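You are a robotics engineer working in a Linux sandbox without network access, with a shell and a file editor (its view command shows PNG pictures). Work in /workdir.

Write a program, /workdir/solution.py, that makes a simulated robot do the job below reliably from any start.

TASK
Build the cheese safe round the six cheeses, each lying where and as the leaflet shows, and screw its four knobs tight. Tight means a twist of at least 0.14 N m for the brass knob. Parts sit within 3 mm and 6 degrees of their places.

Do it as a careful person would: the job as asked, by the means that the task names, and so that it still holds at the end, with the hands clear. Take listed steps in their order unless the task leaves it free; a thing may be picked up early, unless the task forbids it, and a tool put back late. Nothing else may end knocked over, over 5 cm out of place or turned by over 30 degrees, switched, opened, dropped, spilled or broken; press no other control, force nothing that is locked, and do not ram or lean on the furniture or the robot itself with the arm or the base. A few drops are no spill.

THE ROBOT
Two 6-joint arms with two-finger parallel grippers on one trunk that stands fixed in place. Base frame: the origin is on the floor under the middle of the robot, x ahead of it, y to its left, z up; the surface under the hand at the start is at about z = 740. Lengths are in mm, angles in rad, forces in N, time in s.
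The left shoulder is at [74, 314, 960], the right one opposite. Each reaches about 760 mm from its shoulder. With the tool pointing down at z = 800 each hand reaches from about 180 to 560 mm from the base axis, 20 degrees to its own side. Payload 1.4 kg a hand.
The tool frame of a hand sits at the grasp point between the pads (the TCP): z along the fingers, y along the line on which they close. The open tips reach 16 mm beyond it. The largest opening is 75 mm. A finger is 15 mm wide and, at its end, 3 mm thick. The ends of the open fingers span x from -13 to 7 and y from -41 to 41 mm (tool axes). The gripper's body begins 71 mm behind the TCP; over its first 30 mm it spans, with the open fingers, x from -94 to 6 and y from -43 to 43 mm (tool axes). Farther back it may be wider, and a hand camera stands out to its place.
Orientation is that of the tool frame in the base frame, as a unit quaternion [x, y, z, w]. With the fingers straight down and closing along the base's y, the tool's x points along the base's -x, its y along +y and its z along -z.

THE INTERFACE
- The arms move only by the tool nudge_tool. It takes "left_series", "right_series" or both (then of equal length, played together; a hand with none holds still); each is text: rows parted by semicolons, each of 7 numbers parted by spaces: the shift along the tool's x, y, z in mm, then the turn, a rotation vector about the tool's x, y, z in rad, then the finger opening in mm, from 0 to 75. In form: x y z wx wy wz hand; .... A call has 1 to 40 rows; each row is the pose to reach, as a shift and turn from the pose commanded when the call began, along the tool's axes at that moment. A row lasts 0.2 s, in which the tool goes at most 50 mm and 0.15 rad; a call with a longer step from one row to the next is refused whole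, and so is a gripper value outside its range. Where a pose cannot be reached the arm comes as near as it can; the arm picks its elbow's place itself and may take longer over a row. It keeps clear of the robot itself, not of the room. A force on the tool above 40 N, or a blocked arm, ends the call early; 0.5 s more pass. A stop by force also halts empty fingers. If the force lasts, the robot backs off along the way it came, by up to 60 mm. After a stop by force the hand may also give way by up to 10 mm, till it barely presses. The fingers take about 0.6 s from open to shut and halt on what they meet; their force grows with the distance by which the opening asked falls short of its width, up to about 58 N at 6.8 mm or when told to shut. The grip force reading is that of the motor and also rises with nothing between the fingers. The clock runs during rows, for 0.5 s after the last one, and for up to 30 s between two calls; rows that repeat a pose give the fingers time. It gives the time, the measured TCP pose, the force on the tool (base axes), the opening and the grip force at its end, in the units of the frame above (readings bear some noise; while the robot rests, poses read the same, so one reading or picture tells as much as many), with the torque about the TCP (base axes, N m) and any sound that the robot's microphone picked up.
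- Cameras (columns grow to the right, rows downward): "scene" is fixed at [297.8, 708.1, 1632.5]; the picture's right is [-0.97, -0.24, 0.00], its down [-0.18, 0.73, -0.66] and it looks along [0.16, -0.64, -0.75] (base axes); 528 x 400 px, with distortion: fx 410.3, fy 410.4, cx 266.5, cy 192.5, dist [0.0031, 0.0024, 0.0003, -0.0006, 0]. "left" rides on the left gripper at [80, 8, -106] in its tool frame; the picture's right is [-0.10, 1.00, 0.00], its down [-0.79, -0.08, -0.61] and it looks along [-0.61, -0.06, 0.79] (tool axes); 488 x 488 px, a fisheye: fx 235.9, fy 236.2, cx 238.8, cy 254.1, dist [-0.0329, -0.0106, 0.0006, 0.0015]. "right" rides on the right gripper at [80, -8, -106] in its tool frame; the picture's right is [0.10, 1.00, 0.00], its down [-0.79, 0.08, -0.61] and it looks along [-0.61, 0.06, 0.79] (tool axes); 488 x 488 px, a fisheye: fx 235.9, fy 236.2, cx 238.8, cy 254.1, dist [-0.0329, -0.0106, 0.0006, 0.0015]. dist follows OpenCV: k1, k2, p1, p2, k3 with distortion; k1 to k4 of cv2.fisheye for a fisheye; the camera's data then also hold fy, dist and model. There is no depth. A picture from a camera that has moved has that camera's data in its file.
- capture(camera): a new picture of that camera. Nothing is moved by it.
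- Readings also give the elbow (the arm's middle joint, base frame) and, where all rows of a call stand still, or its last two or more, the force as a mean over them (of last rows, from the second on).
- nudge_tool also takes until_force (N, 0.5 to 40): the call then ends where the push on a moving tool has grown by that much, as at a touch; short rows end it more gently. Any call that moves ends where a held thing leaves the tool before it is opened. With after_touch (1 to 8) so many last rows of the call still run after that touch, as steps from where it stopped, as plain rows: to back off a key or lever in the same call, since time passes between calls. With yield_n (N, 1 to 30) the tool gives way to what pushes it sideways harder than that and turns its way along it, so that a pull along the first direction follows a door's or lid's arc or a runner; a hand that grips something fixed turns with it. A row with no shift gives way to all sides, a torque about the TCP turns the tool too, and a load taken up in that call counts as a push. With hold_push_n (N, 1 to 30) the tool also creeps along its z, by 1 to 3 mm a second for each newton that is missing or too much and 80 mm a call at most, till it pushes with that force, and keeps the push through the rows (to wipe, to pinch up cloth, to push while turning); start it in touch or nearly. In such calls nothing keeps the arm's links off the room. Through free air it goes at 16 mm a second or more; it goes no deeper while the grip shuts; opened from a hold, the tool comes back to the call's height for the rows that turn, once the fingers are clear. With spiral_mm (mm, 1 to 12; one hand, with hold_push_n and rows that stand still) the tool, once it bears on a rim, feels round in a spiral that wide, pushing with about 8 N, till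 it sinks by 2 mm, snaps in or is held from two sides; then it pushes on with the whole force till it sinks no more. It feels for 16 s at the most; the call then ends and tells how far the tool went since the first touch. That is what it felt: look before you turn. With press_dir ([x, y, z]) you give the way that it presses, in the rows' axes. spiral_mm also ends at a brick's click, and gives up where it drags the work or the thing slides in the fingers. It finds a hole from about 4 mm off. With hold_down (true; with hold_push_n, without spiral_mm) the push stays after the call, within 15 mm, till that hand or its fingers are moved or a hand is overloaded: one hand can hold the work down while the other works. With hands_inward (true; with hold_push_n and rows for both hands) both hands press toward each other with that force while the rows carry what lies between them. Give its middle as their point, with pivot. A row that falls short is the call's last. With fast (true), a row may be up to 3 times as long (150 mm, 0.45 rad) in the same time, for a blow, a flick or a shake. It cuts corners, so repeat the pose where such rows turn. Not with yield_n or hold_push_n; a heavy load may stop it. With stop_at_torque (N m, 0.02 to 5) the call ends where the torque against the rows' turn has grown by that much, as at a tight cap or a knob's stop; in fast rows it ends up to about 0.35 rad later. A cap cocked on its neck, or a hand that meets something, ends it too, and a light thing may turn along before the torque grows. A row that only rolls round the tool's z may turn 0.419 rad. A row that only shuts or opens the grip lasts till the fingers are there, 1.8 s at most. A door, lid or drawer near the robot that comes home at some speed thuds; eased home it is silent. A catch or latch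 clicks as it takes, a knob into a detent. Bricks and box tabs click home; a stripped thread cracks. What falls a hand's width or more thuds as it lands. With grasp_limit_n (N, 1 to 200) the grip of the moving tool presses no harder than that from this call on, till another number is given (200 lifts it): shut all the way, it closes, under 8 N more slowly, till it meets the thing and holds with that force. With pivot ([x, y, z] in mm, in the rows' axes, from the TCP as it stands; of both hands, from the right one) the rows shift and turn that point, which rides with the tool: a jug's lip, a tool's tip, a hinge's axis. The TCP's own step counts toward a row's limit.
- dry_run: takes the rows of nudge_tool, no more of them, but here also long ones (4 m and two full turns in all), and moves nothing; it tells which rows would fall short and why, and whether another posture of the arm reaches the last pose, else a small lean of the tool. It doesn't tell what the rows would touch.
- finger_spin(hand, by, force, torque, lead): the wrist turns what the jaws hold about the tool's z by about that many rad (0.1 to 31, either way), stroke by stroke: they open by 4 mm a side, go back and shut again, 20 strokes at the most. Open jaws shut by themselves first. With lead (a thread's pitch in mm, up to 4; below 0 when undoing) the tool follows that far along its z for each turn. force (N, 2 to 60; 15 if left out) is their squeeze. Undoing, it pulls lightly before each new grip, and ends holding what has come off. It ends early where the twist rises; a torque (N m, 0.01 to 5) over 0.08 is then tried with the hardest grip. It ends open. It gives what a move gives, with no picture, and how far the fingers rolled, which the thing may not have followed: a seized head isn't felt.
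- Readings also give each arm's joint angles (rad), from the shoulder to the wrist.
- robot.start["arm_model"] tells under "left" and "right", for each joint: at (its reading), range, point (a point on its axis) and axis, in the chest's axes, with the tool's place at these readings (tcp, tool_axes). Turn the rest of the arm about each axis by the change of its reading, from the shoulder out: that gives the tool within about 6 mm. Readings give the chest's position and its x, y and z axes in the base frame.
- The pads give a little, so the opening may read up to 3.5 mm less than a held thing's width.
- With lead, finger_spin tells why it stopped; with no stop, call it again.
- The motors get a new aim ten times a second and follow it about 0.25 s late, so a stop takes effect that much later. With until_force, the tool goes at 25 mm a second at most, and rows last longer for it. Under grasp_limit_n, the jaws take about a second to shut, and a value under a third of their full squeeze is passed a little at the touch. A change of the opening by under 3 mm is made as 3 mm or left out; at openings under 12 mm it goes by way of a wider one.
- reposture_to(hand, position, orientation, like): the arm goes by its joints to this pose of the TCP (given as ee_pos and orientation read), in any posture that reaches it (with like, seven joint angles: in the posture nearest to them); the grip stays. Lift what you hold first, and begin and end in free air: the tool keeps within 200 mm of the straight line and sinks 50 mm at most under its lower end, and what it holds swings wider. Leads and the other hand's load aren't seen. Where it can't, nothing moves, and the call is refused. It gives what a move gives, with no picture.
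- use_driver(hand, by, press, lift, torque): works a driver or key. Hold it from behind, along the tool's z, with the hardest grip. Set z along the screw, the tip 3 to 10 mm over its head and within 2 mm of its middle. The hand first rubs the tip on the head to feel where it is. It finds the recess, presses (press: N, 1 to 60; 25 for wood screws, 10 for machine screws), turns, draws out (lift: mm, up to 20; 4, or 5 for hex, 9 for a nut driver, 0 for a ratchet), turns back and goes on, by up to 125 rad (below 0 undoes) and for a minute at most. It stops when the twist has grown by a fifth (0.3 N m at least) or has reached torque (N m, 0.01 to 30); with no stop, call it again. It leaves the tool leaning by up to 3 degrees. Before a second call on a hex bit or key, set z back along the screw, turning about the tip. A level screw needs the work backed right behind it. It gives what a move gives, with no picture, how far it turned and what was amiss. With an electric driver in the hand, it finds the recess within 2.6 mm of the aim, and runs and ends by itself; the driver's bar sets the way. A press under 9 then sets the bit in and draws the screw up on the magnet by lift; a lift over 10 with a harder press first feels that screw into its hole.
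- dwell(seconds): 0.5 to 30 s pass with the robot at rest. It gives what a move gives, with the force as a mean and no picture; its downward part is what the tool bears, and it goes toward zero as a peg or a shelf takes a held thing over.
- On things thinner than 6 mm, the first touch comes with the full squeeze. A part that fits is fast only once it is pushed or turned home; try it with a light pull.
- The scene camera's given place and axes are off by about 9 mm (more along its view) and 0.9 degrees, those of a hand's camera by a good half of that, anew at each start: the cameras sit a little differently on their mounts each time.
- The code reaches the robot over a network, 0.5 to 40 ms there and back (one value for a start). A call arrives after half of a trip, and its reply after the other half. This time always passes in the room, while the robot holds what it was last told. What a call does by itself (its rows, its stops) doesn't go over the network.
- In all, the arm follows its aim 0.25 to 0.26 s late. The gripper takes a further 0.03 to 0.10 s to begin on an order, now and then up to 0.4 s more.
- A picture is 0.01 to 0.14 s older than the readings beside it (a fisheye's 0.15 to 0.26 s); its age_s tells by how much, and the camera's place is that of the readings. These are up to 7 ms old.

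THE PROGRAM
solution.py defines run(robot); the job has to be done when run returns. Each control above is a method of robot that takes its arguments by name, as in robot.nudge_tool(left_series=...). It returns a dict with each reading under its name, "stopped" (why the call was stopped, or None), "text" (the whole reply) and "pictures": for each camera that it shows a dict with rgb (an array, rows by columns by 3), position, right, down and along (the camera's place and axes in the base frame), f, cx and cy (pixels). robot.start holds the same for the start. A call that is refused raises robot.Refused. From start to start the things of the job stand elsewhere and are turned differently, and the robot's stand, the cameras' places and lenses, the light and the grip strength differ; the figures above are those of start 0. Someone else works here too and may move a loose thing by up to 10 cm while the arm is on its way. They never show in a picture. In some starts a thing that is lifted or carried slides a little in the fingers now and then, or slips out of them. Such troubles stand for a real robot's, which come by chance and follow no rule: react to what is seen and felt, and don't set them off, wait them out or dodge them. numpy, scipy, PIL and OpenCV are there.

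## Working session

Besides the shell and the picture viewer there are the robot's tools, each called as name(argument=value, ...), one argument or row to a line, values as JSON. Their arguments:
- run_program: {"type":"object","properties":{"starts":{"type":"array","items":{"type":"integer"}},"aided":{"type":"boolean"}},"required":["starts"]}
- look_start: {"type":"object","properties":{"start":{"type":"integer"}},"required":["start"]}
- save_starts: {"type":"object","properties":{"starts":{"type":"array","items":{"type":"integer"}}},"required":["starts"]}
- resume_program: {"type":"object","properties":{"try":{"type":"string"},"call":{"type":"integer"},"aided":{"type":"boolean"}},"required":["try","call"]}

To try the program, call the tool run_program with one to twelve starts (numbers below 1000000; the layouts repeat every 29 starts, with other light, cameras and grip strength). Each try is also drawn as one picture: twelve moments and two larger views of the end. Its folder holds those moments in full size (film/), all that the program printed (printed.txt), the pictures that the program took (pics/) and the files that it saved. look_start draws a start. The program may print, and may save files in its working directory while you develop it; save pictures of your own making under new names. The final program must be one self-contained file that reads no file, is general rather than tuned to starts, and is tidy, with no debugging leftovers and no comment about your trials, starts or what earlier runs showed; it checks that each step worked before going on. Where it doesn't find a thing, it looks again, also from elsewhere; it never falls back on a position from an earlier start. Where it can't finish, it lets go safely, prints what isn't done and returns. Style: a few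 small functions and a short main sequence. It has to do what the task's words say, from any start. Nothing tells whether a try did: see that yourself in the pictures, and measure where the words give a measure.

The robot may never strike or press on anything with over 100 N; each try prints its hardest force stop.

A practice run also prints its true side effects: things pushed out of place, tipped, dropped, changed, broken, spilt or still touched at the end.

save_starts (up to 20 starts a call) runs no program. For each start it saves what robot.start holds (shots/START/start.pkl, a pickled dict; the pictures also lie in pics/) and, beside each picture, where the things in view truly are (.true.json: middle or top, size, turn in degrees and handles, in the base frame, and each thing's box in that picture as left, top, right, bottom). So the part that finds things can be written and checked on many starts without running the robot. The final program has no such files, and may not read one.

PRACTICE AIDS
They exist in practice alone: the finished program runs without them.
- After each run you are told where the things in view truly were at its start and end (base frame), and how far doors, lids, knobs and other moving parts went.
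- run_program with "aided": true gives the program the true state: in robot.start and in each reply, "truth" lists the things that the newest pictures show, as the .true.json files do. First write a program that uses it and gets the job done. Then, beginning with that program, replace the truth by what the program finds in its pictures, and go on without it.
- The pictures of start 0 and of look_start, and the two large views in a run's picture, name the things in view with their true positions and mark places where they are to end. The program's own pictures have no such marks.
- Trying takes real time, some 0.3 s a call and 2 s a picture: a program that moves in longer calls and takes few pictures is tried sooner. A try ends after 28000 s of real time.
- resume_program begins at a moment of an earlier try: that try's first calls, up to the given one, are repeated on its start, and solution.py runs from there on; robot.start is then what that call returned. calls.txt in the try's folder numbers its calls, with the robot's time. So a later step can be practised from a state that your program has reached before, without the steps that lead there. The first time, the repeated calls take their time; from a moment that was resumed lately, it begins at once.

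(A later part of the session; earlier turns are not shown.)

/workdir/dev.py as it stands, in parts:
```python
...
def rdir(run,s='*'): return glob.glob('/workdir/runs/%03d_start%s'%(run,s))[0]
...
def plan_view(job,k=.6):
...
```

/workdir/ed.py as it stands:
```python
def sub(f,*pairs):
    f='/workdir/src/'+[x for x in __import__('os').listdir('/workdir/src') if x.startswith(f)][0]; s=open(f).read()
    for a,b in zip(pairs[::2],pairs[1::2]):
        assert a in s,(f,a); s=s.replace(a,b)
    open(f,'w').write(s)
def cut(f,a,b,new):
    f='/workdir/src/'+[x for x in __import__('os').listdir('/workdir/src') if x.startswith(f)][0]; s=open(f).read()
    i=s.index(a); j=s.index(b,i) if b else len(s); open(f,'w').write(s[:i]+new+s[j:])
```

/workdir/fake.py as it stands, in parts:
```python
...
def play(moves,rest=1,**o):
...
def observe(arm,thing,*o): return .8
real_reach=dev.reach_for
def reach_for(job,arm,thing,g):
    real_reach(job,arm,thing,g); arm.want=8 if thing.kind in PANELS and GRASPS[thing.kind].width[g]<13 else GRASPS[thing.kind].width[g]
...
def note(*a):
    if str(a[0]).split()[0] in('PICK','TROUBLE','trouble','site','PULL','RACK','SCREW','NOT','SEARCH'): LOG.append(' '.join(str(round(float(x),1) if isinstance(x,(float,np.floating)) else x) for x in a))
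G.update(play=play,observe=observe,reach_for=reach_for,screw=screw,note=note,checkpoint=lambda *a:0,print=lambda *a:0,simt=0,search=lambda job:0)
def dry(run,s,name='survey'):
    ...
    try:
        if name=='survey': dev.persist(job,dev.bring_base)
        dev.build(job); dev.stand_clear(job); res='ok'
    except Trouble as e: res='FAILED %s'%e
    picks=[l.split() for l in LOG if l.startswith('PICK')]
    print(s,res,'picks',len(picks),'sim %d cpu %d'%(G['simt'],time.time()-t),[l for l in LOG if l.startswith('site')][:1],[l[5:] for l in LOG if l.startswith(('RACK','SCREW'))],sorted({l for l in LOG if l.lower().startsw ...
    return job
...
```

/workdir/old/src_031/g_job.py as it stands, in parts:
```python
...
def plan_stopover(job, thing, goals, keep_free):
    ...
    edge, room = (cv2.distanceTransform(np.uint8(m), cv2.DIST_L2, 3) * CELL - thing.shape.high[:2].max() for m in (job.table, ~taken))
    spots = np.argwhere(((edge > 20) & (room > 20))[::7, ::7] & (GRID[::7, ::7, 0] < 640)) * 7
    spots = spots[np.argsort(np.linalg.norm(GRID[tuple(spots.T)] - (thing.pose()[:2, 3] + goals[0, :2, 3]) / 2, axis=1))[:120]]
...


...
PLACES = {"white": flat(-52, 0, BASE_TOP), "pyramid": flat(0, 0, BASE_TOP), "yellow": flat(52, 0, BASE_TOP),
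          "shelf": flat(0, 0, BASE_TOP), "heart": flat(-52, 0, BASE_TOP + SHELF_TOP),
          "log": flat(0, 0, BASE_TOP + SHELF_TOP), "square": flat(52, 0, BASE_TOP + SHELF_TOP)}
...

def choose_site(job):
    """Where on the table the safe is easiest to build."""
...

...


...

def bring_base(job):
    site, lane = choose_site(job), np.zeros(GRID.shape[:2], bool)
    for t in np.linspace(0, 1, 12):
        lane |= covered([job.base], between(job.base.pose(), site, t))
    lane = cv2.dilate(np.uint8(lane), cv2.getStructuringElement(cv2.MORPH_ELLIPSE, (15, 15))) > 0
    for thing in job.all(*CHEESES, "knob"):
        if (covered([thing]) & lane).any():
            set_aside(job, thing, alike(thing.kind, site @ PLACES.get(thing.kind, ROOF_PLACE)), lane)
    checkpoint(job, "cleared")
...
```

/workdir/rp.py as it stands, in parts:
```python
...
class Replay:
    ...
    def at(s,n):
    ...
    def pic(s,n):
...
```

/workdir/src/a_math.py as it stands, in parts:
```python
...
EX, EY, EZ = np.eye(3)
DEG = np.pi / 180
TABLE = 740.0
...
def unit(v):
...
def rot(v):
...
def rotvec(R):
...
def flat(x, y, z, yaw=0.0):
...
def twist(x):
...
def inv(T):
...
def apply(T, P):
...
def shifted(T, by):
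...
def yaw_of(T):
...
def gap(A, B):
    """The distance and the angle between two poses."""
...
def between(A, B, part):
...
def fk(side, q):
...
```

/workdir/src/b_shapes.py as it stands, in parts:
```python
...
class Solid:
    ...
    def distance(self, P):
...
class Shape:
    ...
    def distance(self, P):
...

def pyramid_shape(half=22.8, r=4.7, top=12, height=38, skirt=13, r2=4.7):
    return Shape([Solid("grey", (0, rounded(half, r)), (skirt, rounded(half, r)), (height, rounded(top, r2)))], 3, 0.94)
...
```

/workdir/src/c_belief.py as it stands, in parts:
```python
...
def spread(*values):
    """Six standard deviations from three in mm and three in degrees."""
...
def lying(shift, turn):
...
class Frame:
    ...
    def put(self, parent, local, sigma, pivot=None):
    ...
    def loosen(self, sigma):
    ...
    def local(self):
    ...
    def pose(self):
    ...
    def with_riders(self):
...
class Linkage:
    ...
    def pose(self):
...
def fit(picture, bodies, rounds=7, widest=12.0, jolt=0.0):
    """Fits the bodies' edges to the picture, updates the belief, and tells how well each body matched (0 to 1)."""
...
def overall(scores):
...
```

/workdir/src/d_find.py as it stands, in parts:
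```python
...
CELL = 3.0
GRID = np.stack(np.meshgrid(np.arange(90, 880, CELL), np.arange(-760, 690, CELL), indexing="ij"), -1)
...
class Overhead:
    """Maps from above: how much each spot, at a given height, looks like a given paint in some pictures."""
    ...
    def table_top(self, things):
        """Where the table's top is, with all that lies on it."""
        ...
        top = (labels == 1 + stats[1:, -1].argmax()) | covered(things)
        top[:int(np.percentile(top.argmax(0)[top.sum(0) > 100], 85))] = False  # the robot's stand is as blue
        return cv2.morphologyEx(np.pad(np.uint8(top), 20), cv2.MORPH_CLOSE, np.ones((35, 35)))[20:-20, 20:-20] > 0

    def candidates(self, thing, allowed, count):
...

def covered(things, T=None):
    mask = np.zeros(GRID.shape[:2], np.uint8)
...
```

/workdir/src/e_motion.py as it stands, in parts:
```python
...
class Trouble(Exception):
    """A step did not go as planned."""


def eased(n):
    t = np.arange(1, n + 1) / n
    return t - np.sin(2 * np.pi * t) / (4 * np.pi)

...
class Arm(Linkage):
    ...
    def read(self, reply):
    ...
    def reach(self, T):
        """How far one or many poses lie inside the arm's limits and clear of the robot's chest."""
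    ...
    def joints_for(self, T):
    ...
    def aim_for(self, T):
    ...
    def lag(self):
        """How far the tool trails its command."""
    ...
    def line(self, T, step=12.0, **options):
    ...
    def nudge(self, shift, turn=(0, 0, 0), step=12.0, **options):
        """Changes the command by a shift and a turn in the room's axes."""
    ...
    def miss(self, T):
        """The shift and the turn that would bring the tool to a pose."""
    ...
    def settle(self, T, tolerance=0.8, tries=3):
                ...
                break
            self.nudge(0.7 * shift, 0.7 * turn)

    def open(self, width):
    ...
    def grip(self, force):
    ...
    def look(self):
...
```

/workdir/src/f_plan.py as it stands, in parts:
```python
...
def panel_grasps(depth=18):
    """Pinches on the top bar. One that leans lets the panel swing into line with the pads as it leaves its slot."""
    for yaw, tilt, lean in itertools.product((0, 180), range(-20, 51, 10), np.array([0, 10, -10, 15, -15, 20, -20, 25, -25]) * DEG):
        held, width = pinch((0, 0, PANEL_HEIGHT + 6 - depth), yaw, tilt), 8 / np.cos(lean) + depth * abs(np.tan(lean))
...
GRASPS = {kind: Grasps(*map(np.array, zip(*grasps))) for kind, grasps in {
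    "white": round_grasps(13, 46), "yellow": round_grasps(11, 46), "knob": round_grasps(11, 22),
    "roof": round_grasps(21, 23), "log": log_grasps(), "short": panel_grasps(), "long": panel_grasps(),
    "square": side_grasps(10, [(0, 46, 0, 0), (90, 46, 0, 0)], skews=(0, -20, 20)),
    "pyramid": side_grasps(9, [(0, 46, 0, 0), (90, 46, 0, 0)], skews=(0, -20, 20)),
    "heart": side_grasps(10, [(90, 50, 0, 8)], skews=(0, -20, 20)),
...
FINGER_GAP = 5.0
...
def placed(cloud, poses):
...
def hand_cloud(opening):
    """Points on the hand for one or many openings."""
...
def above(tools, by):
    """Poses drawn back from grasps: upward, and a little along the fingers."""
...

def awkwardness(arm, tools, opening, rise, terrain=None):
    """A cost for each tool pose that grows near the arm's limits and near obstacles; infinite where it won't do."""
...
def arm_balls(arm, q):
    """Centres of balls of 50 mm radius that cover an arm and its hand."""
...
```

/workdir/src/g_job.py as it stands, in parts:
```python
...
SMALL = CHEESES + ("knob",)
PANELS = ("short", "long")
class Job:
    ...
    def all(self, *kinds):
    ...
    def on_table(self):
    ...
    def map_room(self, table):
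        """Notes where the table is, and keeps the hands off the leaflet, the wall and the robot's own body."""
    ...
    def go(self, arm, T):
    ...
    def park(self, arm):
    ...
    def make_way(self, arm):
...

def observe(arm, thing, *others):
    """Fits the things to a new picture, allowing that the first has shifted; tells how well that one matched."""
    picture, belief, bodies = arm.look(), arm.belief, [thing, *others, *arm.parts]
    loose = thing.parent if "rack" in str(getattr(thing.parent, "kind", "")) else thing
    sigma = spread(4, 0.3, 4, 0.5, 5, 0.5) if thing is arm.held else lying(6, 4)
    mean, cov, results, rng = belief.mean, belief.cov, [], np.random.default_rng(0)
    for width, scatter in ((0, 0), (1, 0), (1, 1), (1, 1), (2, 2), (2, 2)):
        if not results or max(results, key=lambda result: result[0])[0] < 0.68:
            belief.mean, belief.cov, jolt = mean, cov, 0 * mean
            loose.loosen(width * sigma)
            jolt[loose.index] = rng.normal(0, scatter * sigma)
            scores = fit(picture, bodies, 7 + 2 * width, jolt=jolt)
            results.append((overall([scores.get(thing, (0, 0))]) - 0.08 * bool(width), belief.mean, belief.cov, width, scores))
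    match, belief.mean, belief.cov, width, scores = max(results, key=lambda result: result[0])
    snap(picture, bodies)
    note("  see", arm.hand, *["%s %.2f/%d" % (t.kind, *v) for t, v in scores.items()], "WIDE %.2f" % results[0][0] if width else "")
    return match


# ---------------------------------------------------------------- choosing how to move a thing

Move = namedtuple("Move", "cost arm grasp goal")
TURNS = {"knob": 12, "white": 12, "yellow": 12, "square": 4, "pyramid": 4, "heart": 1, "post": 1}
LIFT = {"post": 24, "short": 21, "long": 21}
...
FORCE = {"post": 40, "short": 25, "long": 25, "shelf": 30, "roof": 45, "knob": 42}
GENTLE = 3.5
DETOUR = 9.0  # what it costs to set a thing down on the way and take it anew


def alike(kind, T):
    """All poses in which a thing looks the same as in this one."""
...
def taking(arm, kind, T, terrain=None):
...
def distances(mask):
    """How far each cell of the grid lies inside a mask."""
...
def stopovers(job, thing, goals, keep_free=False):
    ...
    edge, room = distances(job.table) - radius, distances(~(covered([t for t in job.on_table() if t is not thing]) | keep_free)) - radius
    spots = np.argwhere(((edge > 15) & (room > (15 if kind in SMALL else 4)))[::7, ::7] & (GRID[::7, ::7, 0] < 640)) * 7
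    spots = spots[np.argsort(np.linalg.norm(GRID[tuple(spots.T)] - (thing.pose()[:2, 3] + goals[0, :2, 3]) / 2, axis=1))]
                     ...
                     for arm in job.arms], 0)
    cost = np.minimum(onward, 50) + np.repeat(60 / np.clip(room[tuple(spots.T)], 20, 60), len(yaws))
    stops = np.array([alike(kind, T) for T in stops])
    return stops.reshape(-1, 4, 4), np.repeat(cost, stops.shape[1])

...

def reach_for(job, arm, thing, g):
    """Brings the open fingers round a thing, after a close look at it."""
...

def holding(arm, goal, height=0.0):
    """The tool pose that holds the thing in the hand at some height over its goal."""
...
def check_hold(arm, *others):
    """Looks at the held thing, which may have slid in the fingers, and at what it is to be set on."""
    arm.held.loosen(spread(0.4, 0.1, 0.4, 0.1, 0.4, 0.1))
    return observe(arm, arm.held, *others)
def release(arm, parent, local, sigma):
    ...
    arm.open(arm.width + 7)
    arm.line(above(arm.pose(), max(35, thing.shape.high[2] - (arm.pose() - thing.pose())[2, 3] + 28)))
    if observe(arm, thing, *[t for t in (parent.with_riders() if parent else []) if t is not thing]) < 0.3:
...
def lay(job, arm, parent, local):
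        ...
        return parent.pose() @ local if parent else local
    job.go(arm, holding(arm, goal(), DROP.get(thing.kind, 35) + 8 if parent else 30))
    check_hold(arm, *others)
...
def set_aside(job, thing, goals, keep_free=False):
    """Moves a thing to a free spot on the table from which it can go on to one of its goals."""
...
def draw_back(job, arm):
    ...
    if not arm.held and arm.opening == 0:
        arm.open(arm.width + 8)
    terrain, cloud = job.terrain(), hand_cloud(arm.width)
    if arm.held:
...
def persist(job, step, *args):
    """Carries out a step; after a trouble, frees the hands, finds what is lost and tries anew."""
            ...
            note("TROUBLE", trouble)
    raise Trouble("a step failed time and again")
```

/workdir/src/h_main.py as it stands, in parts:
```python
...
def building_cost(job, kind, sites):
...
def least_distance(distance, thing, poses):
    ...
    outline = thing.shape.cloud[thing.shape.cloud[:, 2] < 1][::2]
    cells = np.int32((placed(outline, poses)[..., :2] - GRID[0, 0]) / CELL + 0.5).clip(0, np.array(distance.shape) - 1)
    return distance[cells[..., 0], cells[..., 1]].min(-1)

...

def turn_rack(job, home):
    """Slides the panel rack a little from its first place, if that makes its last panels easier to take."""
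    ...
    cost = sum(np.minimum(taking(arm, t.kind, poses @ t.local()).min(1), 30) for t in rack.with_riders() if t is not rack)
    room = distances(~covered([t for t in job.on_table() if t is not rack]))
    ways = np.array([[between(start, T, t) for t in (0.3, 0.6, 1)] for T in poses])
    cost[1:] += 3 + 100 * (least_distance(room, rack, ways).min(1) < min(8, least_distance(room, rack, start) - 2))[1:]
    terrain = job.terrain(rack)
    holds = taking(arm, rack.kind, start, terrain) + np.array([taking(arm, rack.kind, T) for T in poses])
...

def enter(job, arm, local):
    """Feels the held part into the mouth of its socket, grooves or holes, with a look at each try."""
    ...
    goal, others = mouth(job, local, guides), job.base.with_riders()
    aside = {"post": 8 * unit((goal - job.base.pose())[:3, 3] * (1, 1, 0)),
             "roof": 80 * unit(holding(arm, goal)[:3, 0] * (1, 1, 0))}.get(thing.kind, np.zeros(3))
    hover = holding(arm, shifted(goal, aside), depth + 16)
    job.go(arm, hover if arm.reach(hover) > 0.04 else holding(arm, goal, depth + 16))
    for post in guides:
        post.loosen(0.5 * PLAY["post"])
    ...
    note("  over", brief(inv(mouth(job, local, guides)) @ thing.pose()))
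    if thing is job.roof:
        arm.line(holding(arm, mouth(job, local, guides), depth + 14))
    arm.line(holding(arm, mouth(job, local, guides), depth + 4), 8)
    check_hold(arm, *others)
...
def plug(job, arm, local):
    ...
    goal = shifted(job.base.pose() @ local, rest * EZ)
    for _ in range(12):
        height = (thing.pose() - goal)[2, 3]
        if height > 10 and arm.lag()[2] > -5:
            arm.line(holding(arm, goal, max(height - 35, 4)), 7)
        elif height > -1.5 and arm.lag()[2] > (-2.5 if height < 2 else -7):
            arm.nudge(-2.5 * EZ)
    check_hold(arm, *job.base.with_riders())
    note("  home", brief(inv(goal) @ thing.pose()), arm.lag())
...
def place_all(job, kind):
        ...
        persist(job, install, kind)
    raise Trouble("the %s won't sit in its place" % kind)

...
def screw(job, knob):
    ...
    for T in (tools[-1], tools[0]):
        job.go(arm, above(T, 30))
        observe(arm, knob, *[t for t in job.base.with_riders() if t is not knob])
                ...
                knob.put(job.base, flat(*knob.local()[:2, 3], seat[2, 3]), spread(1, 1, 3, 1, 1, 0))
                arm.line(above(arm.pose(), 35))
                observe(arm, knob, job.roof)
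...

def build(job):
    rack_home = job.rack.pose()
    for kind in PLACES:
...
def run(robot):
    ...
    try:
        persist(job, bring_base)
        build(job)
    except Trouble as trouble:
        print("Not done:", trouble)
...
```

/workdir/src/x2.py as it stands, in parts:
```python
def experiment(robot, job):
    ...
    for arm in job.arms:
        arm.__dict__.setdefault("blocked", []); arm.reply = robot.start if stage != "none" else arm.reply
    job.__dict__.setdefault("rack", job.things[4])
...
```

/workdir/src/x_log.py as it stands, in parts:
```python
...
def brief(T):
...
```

```bash
cd /workdir && cat > z.py <<'E'
from ed import *
sub('b_','half=22.8, r=4.7, top=12, height=38, skirt=13, r2=4.7','half=23.1, r=6.1, top=12, height=37.3, skirt=11.4, r2=3.1')
sub('d_','''        top[:int(np.percentile(top.argmax(0)[top.sum(0) > 100], 85))] = False  # the robot's stand is as blue
        return cv2.morphologyEx(np.pad(np.uint8(top), 20), cv2.MORPH_CLOSE, np.ones((35, 35)))[20:-20, 20:-20] > 0
''','''        ends = top[:, np.abs(GRID[0, :, 1]) > 470].sum(1)  # between the ends, the robot's stand is as blue as the table
        top[:np.flatnonzero(ends[:100] < ends[100:150].mean() / 2).max(initial=0) + 1] = top[:, [0, -1]] = False
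        return cv2.morphologyEx(np.pad(np.uint8(top), 20), cv2.MORPH_CLOSE, np.ones((35, 35)))[20:-20, 20:-20] > 0
''')
sub('e_','''                break
            self.nudge(0.7''','''                break
            if np.linalg.norm(self.lag()) > 12:
                raise Trouble("something is in the way of the %s hand" % self.hand)
            self.nudge(0.7''','''    """A step did not go as planned."""
''','''    """A step did not go as planned."""


class Hopeless(Exception):
    """The job can't be finished."""
''')
sub('f_','[0, 10, -10, 15, -15, 20, -20, 25, -25]','[0, 5, -5, 15, -15, 20, -20, 25, -25]','''def awkwardness(''','''def retreat(arm, T, by):
    """The pose drawn back from a grasp by this much, or as far as the arm reaches."""
    tools = np.array([above(T, part * by) for part in np.linspace(0.1, 1, 10)])
    return tools[max(np.minimum.accumulate(arm.reach(tools) > 0.03).sum() - 1, 0)]


def awkwardness(''')
cut('g_','def observe(','# ---------------------------------------------------------------- choosing','''def observe(arm, thing, *others):
    """Fits the things to a new picture, allowing that the first has shifted; tells how well that one matched."""
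    picture, belief, bodies = arm.look(), arm.belief, [thing, *others, *arm.parts]
    loose = thing.parent if "rack" in str(getattr(thing.parent, "kind", "")) else thing
    sigma, jolts = lying(6, 4), np.random.default_rng(0).normal(size=(7, 6)) * np.c_[[0, 1, 1, 1, 2, 2, 2]]
    if thing is arm.held:
        sigma, jolts = spread(4, 0.3, 4, 0.5, 5, 0.5), np.outer([0, 1.5, -1.5, 3, -3, 5, -5], [0, 0, 0, 0, 1, 0])
    mean, cov, results = belief.mean, belief.cov, []
    for jolt in (None, *jolts):
        if not results or max(result[0] for result in results) < (0.68 if len(results) < 4 else 0.52):
            belief.mean, belief.cov, start = mean, cov, 0 * mean
            if results:
                loose.loosen(sigma * np.maximum(1, np.abs(jolt)))
                start[loose.index] = jolt * sigma
            scores = fit(picture, bodies, 9 if results else 7, jolt=start)
            results.append((overall([scores.get(thing, (0, 0))]) - 0.08 * bool(results), belief.mean, belief.cov, len(results), scores))
    match, belief.mean, belief.cov, width, scores = max(results, key=lambda result: result[0])
    snap(picture, bodies)
    note("  see", arm.hand, *["%s %.2f/%d" % (t.kind, *v) for t, v in scores.items()], "WIDE%d %.2f" % (width, results[0][0]) if width else "")
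    return match


''')
sub('g_','''    cost = np.minimum(onward, 50) + np.repeat(60 / np.clip(room[tuple(spots.T)], 20, 60), len(yaws))
''','''    cost = np.minimum(onward, 50) + np.repeat(60 / np.clip(room[tuple(spots.T)], 20, 60), len(yaws))
    cost += np.linalg.norm(stops[:, :2, 3] - goals[0, :2, 3], axis=1) / 300
''','(edge > 15)','(edge > 20)')
cut('g_','def reach_for(','def holding(','''def hover(job, arm, thing, g):
    """Brings the open fingers over a thing, and takes a close look at it."""
    grasps, root = GRASPS[thing.kind], thing if thing.parent in (None, job.base) else thing.parent
    arm.opening = grasps.width[g] + 2 * FINGER_GAP
    back = max(35, thing.shape.high[2] - grasps.pick[g, 2, 3] + 32)
    for _ in range(3):
        before = thing.pose()
        job.go(arm, retreat(arm, before @ grasps.pick[g], back))
        root.loosen(lying(2, 2))
        if thing.kind in PANELS:
            thing.loosen(spread(1.5, 0.3, 0, 2, 0, 0))
        if observe(arm, thing, *[t for t in root.with_riders() if t is not thing]) < 0.36:
            root.known, root.parent = False, None
            raise Trouble("the %s is not where it was" % thing.kind)
        note("  moved", brief(inv(before) @ thing.pose()))
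        if gap(before, thing.pose())[0] < 9:
            break


def pick(job, move, thing):
    """Takes a thing up. A panel is held loosely till it has left its slot and swung into line."""
    if move.arm is None:
        raise Trouble("the %s is out of reach" % thing.kind)
    arm, g, grasps, force = move.arm, move.grasp, GRASPS[thing.kind], FORCE.get(thing.kind, GENTLE)
    note("PICK", thing.kind, move.cost, arm.hand, g, "tilt", np.arccos(-grasps.pick[g][2, 2]) / DEG, "w", grasps.width[g], brief(thing.pose())[:2], "->", brief(move.goal))
    job.make_way(arm)
    hover(job, arm, thing, g)
    before, racked = thing.pose(), thing.parent is job.rack
    arm.line(before @ grasps.pick[g])
    arm.settle(before @ grasps.pick[g])
    off = inv(arm.pose()) @ before @ grasps.pick[g]
    note("  at grasp", brief(off), "lag", arm.lag())
    arm.grip(1.5 if thing.kind in PANELS else force)
    note("  grip", arm.width, arm.reply[arm.hand + "_grip_force"])
    if not 0.6 * grasps.width[g] - 2 < arm.width < grasps.width[g] + 6:
        raise Trouble("the fingers missed the " + thing.kind)
    slip = twist(np.array([off[0, 3], 0, off[2, 3], 0, rotvec(off[:3, :3])[1], 0]))
    sigma = spread(1.2, 0.5, 0.25, 1, 1.5, 1) if thing.kind in SMALL else spread(1.5, 0.5, 1.5, 1, 2, 1)
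    arm.held = thing.put(arm, slip @ inv(grasps.held[g]), sigma, PADS)
    low, swing = arm.pose(), (thing.pose() - before)[:3, 3] * (1, 1, 0)
    arm.line(shifted(low, LIFT.get(thing.kind, 8) * EZ), 6)
    if racked and observe(arm, *job.rack.with_riders()) < 0.4:
        arm.line(low, 6)
        arm.held, arm.blocked = None, arm.blocked + [low]
        thing.put(job.rack, inv(job.rack.pose()) @ before, spread(3, 0.5, 0.5, 1, 0.2, 0.3))
        raise Trouble("the rack came up with the panel")
    arm.line(retreat(arm, shifted(low, LIFT.get(thing.kind, 8) * EZ - swing), 25), grasp_limit_n=force)
    observe(arm, thing)
    note("  in hand", job.belief.mean[thing.index] / spread(1, 1, 1, 1, 1, 1), "lag", arm.lag(), arm.width, arm.reply[arm.hand + "_grip_force"])
    return arm


''')
sub('g_','''GENTLE = 3.5
''','''GENTLE = 3.5
PADS = pose(10 * EZ, rot(-35 * DEG * EY))  # what a held thing turns about; z is the camera's line of sight
''','arm.held.loosen(spread(0.4, 0.1, 0.4, 0.1, 0.4, 0.1))','arm.held.loosen(spread(0.4, 0.1, 0.1 if arm.held.kind in SMALL else 0.4, 0.1, 0.4, 0.1))',
'arm.line(above(arm.pose(), max(35,','arm.line(retreat(arm, arm.pose(), max(35,',
'DROP.get(thing.kind, 35) + 8 if parent else 30))','DROP.get(thing.kind, 35) + 12 if parent else 30))',
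'''        arm.open(arm.width + 8)
    terrain''','''        arm.open(arm.width + 8)
    terrain''','raise Trouble("a step failed time and again")','raise Hopeless("a step failed time and again")')
cut('h_','def choose_site(','def turn_rack(','''def room_for(job, thing):
    """How far each cell of the grid lies from the things that a sliding thing can't have cleared out of its way."""
    return distances(~covered([t for t in job.on_table() if t is not thing and (t.kind not in SMALL or thing is job.rack)]))


def in_the_way(room, thing, goals):
    """Whether a thing would come too near to another as it slides to each goal."""
    ways = np.array([[between(thing.pose(), goal, t) for t in np.linspace(0.15, 1, 7)] for goal in goals])
    return least_distance(room, thing, ways).min(1) < min(9, least_distance(room, thing, thing.pose()) - 3)


def choose_site(job):
    """Where on the table the safe is easiest to build; the base's present pose, unless another is clearly better."""
    base, start, room = job.base, job.base.pose(), room_for(job, job.base)
    sites = np.array([flat(x, y, TABLE, turn * DEG) for x in range(330, 560, 12) for y in range(-220, 130, 15)
                      for turn in np.arange(-45, 46, 15) + 15 * round(yaw_of(start) / DEG / 15)])
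    sites = sites[(least_distance(distances(job.table), base, sites) > 5) & (least_distance(room, base, sites) > 15)]
    sites = np.array([start, *sites])
    cost = 100.0 * in_the_way(room, base, sites) + 60 / np.maximum(least_distance(room, base, sites), 1)
    cost[1:] += [3 + np.dot(gap(start, site), (0.01, 3)) for site in sites[1:]]
    cost += sum(building_cost(job, kind, sites) for kind in ("post", *PANELS))
    for place in PLACES["knob"]:
        cost += np.min([600 / np.maximum(stroke_angles(arm, sites @ place).max(-1), 10) for arm in job.arms], 0)
    note("site", brief(start), cost[0], "->", brief(sites[cost.argmin()]), cost.min(), len(sites))
    return sites[cost.argmin()]


def pinch_wall(job, arm, thing, g):
    """Sinks one finger into a socket or slot, and pinches the wall beside it."""
    grasps = GRASPS[thing.kind]
    hover(job, arm, thing, g)
    arm.line(shifted(thing.pose() @ grasps.pick[g], 15 * EZ))
    observe(arm, *thing.with_riders())
    arm.settle(shifted(thing.pose() @ grasps.pick[g], 12 * EZ), 0.5, 4)
    arm.nudge(-14.5 * EZ, step=3)
    note("  in socket", *arm.miss(thing.pose() @ grasps.pick[g]), arm.lag())
    if arm.miss(thing.pose() @ grasps.pick[g])[0][2] < -4:
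        raise Trouble("a finger missed its hole in the " + thing.kind)
    for force in (6, 60 if thing is job.base else 25):
        arm.grip(force)
    note("  grip", arm.width, arm.lag())
    if abs(arm.width - grasps.width[g]) > 4:
        raise Trouble("the fingers missed the wall of the " + thing.kind)


def slide(job, thing, walls, goal):
    """Slides a thing over the table; each hand pinches one of its walls and bears down a little."""
    for arm, g in walls.items():
        pinch_wall(job, arm, thing, g)
    holds, start = {arm: inv(thing.pose()) @ arm.pose() for arm in walls}, thing.pose()
    way = [shifted(between(start, goal, t), -2.5 * EZ) for t in eased(int(max(gap(start, goal) / np.r_[9, 0.03])) + 3)]
    try:
        play({arm: [arm.aim_for(T @ hold) for T in way] for arm, hold in holds.items()})
        for _ in range(4):
            misses = {arm: arm.miss(goal @ hold)[0] * (1, 1, 0) for arm, hold in holds.items()}
            note("  pulled", *misses.values(), *[arm.lag() for arm in holds], *[arm.width for arm in holds])
            if np.abs([*misses.values()]).max() > 3:
                play({arm: [shifted(arm.aim, miss * t) for t in eased(4)] for arm, miss in misses.items()})
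        play({arm: [between(arm.aim, fk(arm.side, arm.q), t) for t in eased(3)] for arm in holds})
    finally:
        poses = [arm.pose() @ inv(hold) for arm, hold in holds.items()]
        T = between(poses[0], poses[-1], 0.5)
        thing.put(None, flat(*T[:2, 3], TABLE, yaw_of(T)), lying(4, 2))
    for arm, g in walls.items():
        arm.open(GRASPS[thing.kind].width[g] + 6)
        arm.line(retreat(arm, shifted(arm.pose(), 10 * EZ), 40))
        observe(arm, *thing.with_riders())
    note("  slid to", brief(thing.pose()), brief(goal))


def plan_pull(job, site):
    """A wall for each hand, and the pose up to which they can pull the base toward its site."""
    grasps, terrain = GRASPS["base"], job.terrain(job.base, *job.all(*SMALL))
    way = np.array([between(job.base.pose(), site, t) for t in np.linspace(0, 1, 6)])
    tools = way[:, None] @ grasps.pick
    left, right = (np.maximum.accumulate(awkwardness(arm, tools, 22, 12, terrain) + grasps.cost) for arm in job.arms)
    for k in range(len(way) - 1, 0, -1):
        cost = left[k][:, None] + right[k]
        for pair in zip(*np.unravel_index(np.argsort(cost, None)[:np.isfinite(cost).sum()], cost.shape)):
            balls = [np.array([arm_balls(arm, arm.joints_for(tools[n, g])) for n in (0, k)]) for arm, g in zip(job.arms, pair)]
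            if np.linalg.norm(balls[0][:, None] - balls[1][:, :, None], axis=3).min() > 125:
                note("PULL", k, pair, cost[pair])
                return dict(zip(job.arms, pair)), way[k]
    return plan_tow(job, site, terrain)


def plan_tow(job, site, terrain):
    """A short pull by one hand, which can only draw the base toward the socket that it holds."""
    grasps, start = GRASPS["base"], job.base.pose()
    goals = np.array([start @ pose(45 * unit(apply(tool, 12 * EZ) * (1, 1, 0))) for tool in grasps.pick])
    cost = np.array([sum(awkwardness(arm, T @ grasps.pick, 22, 12, terrain) for T in (start, goals)) for arm in job.arms])
    cost += grasps.cost + np.linalg.norm((goals - site)[:, :2, 3], axis=1) / 5
    cost[:, in_the_way(room_for(job, job.base), job.base, goals)] = np.inf
    k, g = np.unravel_index(cost.argmin(), cost.shape)
    if np.isinf(cost[k, g]):
        raise Trouble("the base is out of reach")
    note("PULL tow", k, g, cost[k, g])
    return {job.arms[k]: g}, goals[g]


def lanes(job, walls, goal, site):
    """What the base and the hands sweep on the way to the site, with a margin; and the part that they draw near to."""
    way = np.array([between(A, B, t) for A, B in ((job.base.pose(), goal), (goal, site)) for t in np.linspace(0, 1, 10)])
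    swept = np.any([covered([job.base], T) for T in way], 0)
    hands = placed(hand_cloud(22), way[:10, None] @ GRASPS["base"].pick[list(walls.values())]).reshape(-1, 3)
    swept[cells(hands[hands[:, 2] < TABLE + 52])] = True
    near = distances(~swept)
    return near < 24, near < np.minimum(15, distances(~covered([job.base])) - 3)


def clear_away(job, thing, site, lane, way):
    if (covered([thing]) & way).any():
        set_aside(job, thing, alike(thing.kind, site @ PLACES[thing.kind][0]), lane)


def pull_base(job):
    """Clears the way and pulls the base toward where the arms reach all round it; tells whether it was there."""
    site = choose_site(job)
    if gap(site, job.base.pose())[0] == 0:
        return True
    walls, goal = plan_pull(job, site)
    for thing in sorted(job.all(*SMALL), key=lambda t: t.pose()[0, 3]):
        persist(job, clear_away, thing, site, *lanes(job, walls, goal, site))
    checkpoint(job, "cleared")
    for arm in job.arms:
        job.park(arm)
    slide(job, job.base, walls, goal)
    return False


''')
sub('h_','''    cells = np.int32((placed(outline, poses)[..., :2] - GRID[0, 0]) / CELL + 0.5).clip(0, np.array(distance.shape) - 1)
    return distance[cells[..., 0], cells[..., 1]].min(-1)''','''    return distance[cells(placed(outline, poses))].min(-1)''',
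'''    room = distances(~covered([t for t in job.on_table() if t is not rack]))
    ways = np.array([[between(start, T, t) for t in (0.3, 0.6, 1)] for T in poses])
    cost[1:] += 3 + 100 * (least_distance(room, rack, ways).min(1) < min(8, least_distance(room, rack, start) - 2))[1:]
''','''    cost[1:] += 3 + 100 * in_the_way(room_for(job, rack), rack, poses[1:])
''','''    aside = {"post": 8 * unit((goal - job.base.pose())[:3, 3] * (1, 1, 0)),
             "roof": 80 * unit(holding(arm, goal)[:3, 0] * (1, 1, 0))}.get(thing.kind, np.zeros(3))
    hover = holding(arm, shifted(goal, aside), depth + 16)
    job.go(arm, hover if arm.reach(hover) > 0.04 else holding(arm, goal, depth + 16))
''','''    job.go(arm, holding(arm, waiting_place(job, arm, goal)))
''','''    if thing is job.roof:
        arm.line(holding(arm, mouth(job, local, guides), depth + 14))
''','''    if thing is job.roof or thing.kind in PANELS:
        arm.line(holding(arm, mouth(job, local, guides), depth + 14))
''','''def enter(''','''def waiting_place(job, arm, goal):
    """A place over a goal from which the camera sees it, and where the held part can't meet the shelf or a stud."""
    kind, tool = arm.held.kind, holding(arm, goal)
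    asides = {"post": [8 * unit((goal - job.base.pose())[:3, 3] * (1, 1, 0))], "knob": [0 * EZ],
              "roof": [far * unit(tool[:3, 0] * (1, 1, 0)) for far in (80, 40, 0)]}.get(kind, [18 * goal[:3, 1], -18 * goal[:3, 1]])
    places = np.array([shifted(goal, aside + (DEPTH[kind] + 16) * EZ) for aside in asides])
    return places[np.minimum(arm.reach(places @ inv(arm.held.local())), 0.06 if kind == "roof" else 1).argmax()]


def enter(''','''        if height > 10 and arm.lag()[2] > -5:
            arm.line(holding(arm, goal, max(height - 35, 4)), 7)
''','''        if height > 10 and arm.lag()[2] > -5:
            arm.line(holding(arm, goal, max(height - (12 if n == 0 else 35), 4)), 7)
            if n == 0 and thing.kind in PANELS and (check_hold(arm, *job.base.with_riders()) < 0.45 or gap(thing.pose(), goal)[1] > 3 * DEG):
                raise Trouble("a corner of the panel has missed its groove")
''','''    for _ in range(12):
        height''','''    for n in range(13):
        height''','raise Trouble("the %s won\'t sit in its place" % kind)','raise Hopeless("the %s won\'t sit in its place" % kind)',
'''def build(job):
''','''def bring_base(job):
    for _ in range(5):
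        if persist(job, pull_base):
            return


def build(job):
''','''        persist(job, bring_base)
        build(job)
    except Trouble as trouble:''','''        bring_base(job)
        build(job)
    except Hopeless as trouble:''','job.go(arm, above(T, 30))','job.go(arm, retreat(arm, T, 30))','arm.line(above(arm.pose(), 35))','arm.line(retreat(arm, arm.pose(), 35))')
sub('d_','''def covered(''','''def cells(P):
    """The cells of the grid under some points."""
    index = np.int32((P[..., :2] - GRID[0, 0]) / CELL + 0.5).clip(0, np.array(GRID.shape[:2]) - 1)
    return index[..., 0], index[..., 1]


def covered(''')
sub('x2.','persist(job, bring_base)','bring_base(job)','except Trouble as','except Hopeless as')
s=open('fake.py').read()
s=s.replace('''real_reach=dev.reach_for
def reach_for(job,arm,thing,g):''','''real_reach=dev.hover
def hover(job,arm,thing,g):''').replace('reach_for=reach_for','hover=hover').replace('dev.persist(job,dev.bring_base)','dev.bring_base(job)').replace('except Trouble as e','except Hopeless as e').replace("[l for l in LOG if l.startswith('site')][:1]","[l for l in LOG if l.startswith(('site','PULL'))]")
open('fake.py','w').write(s)
E
python z.py; grep -n "arm.open(arm.width + 8)" -B6 src/g_job.py | head -20; cat > z.py <<'E'
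from rp import *
import gzip
ims=[];lab=[]
for run,ss in ((33,(0,5,10,13,20,23)),):
  for s in ss:
    R=Replay(run,s,'survey'); job=R.job; P=[R.pic(n) for n in sorted(R.P)[:12]]
    job.map_room(Overhead(P).table_top(job.on_table())); x=GRID[...,0]; y=GRID[...,1]
    print(s,x[job.table].min(),y[job.table].min(),y[job.table].max())
    R.at(27)
    with gzip.open(rdir(run,s)+'/ck_survey.pkl','wb',1) as f:
        class D(Dump):
            def persistent_id(s,o): return 'robot' if 0 else Dump.persistent_id(s,o)
        D(f).dump((27,job))
E
python z.py 2>&1 | tail
```

```text
337-    """Takes a hand up into free air, and notes whether it still holds its thing."""
338-    if arm.held:
339-        arm.grip(FORCE.get(arm.held.kind, GENTLE))
340-    if arm.held and arm.width < 4:
341-        arm.held.put(None, arm.held.pose(), lying(1, 1)).known, arm.held = False, None
342-    if not arm.held and arm.opening == 0:
343:        arm.open(arm.width + 8)
0 321.0 -712.0 611.0
5 228.0 -661.0 665.0
10 276.0 -715.0 611.0
13 279.0 -757.0 563.0
20 324.0 -757.0 512.0
23 324.0 -757.0 512.0
```

```bash
cd /workdir && export OMP_NUM_THREADS=1 && python - <<'E'
from ed import *
sub('x2.','arm.__dict__.setdefault("blocked", []);','arm.robot = robot; arm.__dict__.setdefault("blocked", []);')
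E
nproc; (for a in "33 0" "33 10" "33 23" "33 20" "33 5" "33 13"; do python fake.py $a 2>&1 | tail -4 | cut -c1-900 & done; wait)
```

```text
1
10 FAILED a step failed time and again picks 8 sim 297 cpu 80 ['site [671.9 -27.8 740.1  -0.1  -0.   82.4] 430.6 -> [378. -10. 740.   0.   0.  90.] 29.9 407', 'PULL 4 (np.int64(92), np.int64(124)) 4.9', 'site [436.8 -13.6 740.    0.    0.   88.5] 31.9 -> [378. -10. 740.   0.   0.  90.] 27.2 440', 'PULL 5 (np.int64(60), np.int64(28)) 1.1', 'site [378. -10. 740.   0.   0.  90.] 23.5 -> [378. -10. 740.   0.   0.  90.] 23.5 440'] [] ['TROUBLE the white is out of reach']
20 ok picks 26 sim 1387 cpu 97 ['site [ 599.2 -154.8  740.1   -0.     0.    90.5] 248.4 -> [426. -40. 740.   0.   0.  90.] 41.5 545', 'PULL 5 (np.int64(92), np.int64(124)) 1.4', 'site [426. -40. 740.   0.   0.  90.] 36.4 -> [426. -40. 740.   0.   0.  90.] 36.4 545'] ['8.4 6.2 [-13.6 -28.9  -0.1  -0.    0.   21. ]', ' left 140 30.0', ' right 160 10.0', ' left 220 0.0', ' right 230 0.0'] []
23 FAILED a step failed time and again picks 26 sim 810 cpu 106 ['site [ 658.8 -107.9  740.1   -0.    -0.    83.6] 454.9 -> [ 426. -145.  740.    0.    0.   90.] 53.1 459', 'PULL tow 1 100 41.2', 'site [ 625.3 -137.9  740.     0.     0.    83.6] 354.8 -> [ 426. -145.  740.    0.    0.   90.] 52.8 459', 'PULL 5 (np.int64(92), np.int64(100)) 3.0', 'site [ 426. -145.  740.    0.    0.   90.] 47.4 -> [ 426. -145.  740.    0.    0.   90.] 47.4 459'] ['34.2 9.6 [-28.6 -14.3  -0.    0.    0.   14. ]'] ['TROUBLE the knob is out of reach']
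13 ok picks 24 sim 1323 cpu 108 ['site [642.7 -71.9 740.1  -0.2  -0.   -2.3] 352.9 -> [402. -40. 740.   0.   0.   0.] 34.6 631', 'PULL 4 (np.int64(100), np.int64(12)) 1.3', 'site [450.1 -46.4 740.    0.    0.   -0.5] 95.0 -> [402. -10. 740.   0.   0.   0.] 30.9 631', 'PULL 5 (np.int64(68), np.int64(36)) 1.1', 'site [402. -10. 740.   0.   0.   0.] 27.2 -> [402. -10. 740.   0.   0.   0.] 27.2 631'] ['3.5 3.5 [0. 0. 0. 0. 0. 0.]', ' right 220 0.0', ' left 230 0.0', ' left 140 30.0', ' right 150 30.0'] []
0 ok picks 25 sim 1357 cpu 107 ['site [680.5  15.4 740.   -0.1   0.   -4. ] 518.1 -> [474. -55. 740.   0.   0.  30.] 62.6 571', 'PULL 5 (np.int64(100), np.int64(4)) 1.7', 'site [474. -55. 740.   0.   0.  30.] 55.6 -> [450. -10. 740.   0.   0.  75.] 50.1 630', 'PULL 5 (np.int64(124), np.int64(4)) 1.4', 'site [450. -10. 740.   0.   0.  75.] 44.2 -> [450. -10. 740.   0.   0.  75.] 44.2 589'] ['33.0 8.8 [-16.1 -27.6  -0.    0.    0.    0. ]', ' left 110 40.0', ' left 220 0.0', ' right 230 0.0', ' right 130 20.0'] []
5 ok picks 25 sim 1340 cpu 122 ['site [607.   10.8 740.1  -0.2   0.1   6.9] 242.5 -> [354.  20. 740.   0.   0.   0.] 32.0 1652', 'PULL 5 (np.int64(71), np.int64(11)) 4.5', 'site [354.  20. 740.   0.   0.  -0.] 26.1 -> [354.  20. 740.   0.   0.  -0.] 26.1 1652'] ['5.9 5.9 [ 17.8 -26.6  -0.1   0.    0.  -21. ]', ' left 230 0.0', ' right 230 0.0', ' right 160 20.0', ' left 210 10.0'] []
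```

```bash
cd /workdir && export OMP_NUM_THREADS=1 && cat > z.py <<'E'
import fake
from fake import *
ims=[]
for s,kind in ((10,'white'),(23,'knob')):
    job=dry(33,s); ims.append(plan_view(job,.55))
    print([l[:70] for l in LOG if l.startswith('PICK')][-5:])
    for t in job.all(kind):
        if t.parent is None:
            print(t.pose()[:3,3],[(np.isfinite(taking(a,kind,t.pose())).sum(),np.isfinite(taking(a,kind,t.pose(),job.terrain(t))).sum()) for a in job.arms])
montage(ims,2)
E
python z.py 2>&1 | tail -12 | cut -c1-420
```

```text
10 FAILED a step failed time and again picks 8 sim 297 cpu 23 ['site [671.9 -27.8 740.1  -0.1  -0.   82.4] 430.6 -> [378. -10. 740.   0.   0.  90.] 29.9 407', 'PULL 4 (np.int64(92), np.int64(124)) 4.9', 'site [436.8 -13.6 740.    0.    0.   88.5] 31.9 -> [378. -10. 740.   0.   0.  90.] 27.2 440', 'PULL 5 (np.int64(60), np.int64(28)) 1.1', 'site [378. -10. 740.   0.   0.  90.] 23.5 -> [378. -10. 740.   0.   0.  90.] 2
['PICK knob 4.6 right 64 tilt 20.0 w 22.0 [414.8  30.5] -> [ 342. -592. ', 'PICK yellow 5.2 right 85 tilt 30.0 w 46.0 [ 473.7 -151.4] -> [321. 206', 'PICK log 5.5 right 201 tilt 30.0 w 32 [496.4 -76.3] -> [ 531. -592.  7', 'PICK pyramid 4.7 left 12 tilt 20.0 w 46.0 [507.1  47.1] -> [468. 500. ', 'PICK pyramid 1.1 left 12 tilt 20.0 w 46.0 [468. 500.] -> [378. -10. 76']
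[702.61 172.11 740.09] [(np.int64(19), np.int64(0)), (np.int64(0), np.int64(0))]
23 FAILED a step failed time and again picks 26 sim 810 cpu 30 ['site [ 658.8 -107.9  740.1   -0.    -0.    83.6] 454.9 -> [ 426. -145.  740.    0.    0.   90.] 53.1 459', 'PULL tow 1 100 41.2', 'site [ 625.3 -137.9  740.     0.     0.    83.6] 354.8 -> [ 426. -145.  740.    0.    0.   90.] 52.8 459', 'PULL 5 (np.int64(92), np.int64(100)) 3.0', 'site [ 426. -145.  740.    0.    0.   90.] 47.4 -> [ 426. -145.  740.   
['PICK long 4.4 right 66 tilt 51.6 w 13.1 [636. -25.] -> [ 501. -145.  7', 'PICK roof 1.9 right 116 tilt 40.0 w 23.0 [ 622.5 -532. ] -> [ 426. -14', 'PICK knob 2.3 right 105 tilt 30.0 w 22.0 [373.1 179.7] -> [ 501. -245.', 'PICK knob 3.1 left 156 tilt 40.0 w 22.0 [568.5 318. ] -> [501. -45. 88', 'PICK knob 2.0 left 84 tilt 20.0 w 22.0 [374.5 284.3] -> [ 351.  -45.  ']
[535.95 254.08 740.03] [(np.int64(124), np.int64(0)), (np.int64(0), np.int64(0))]
```

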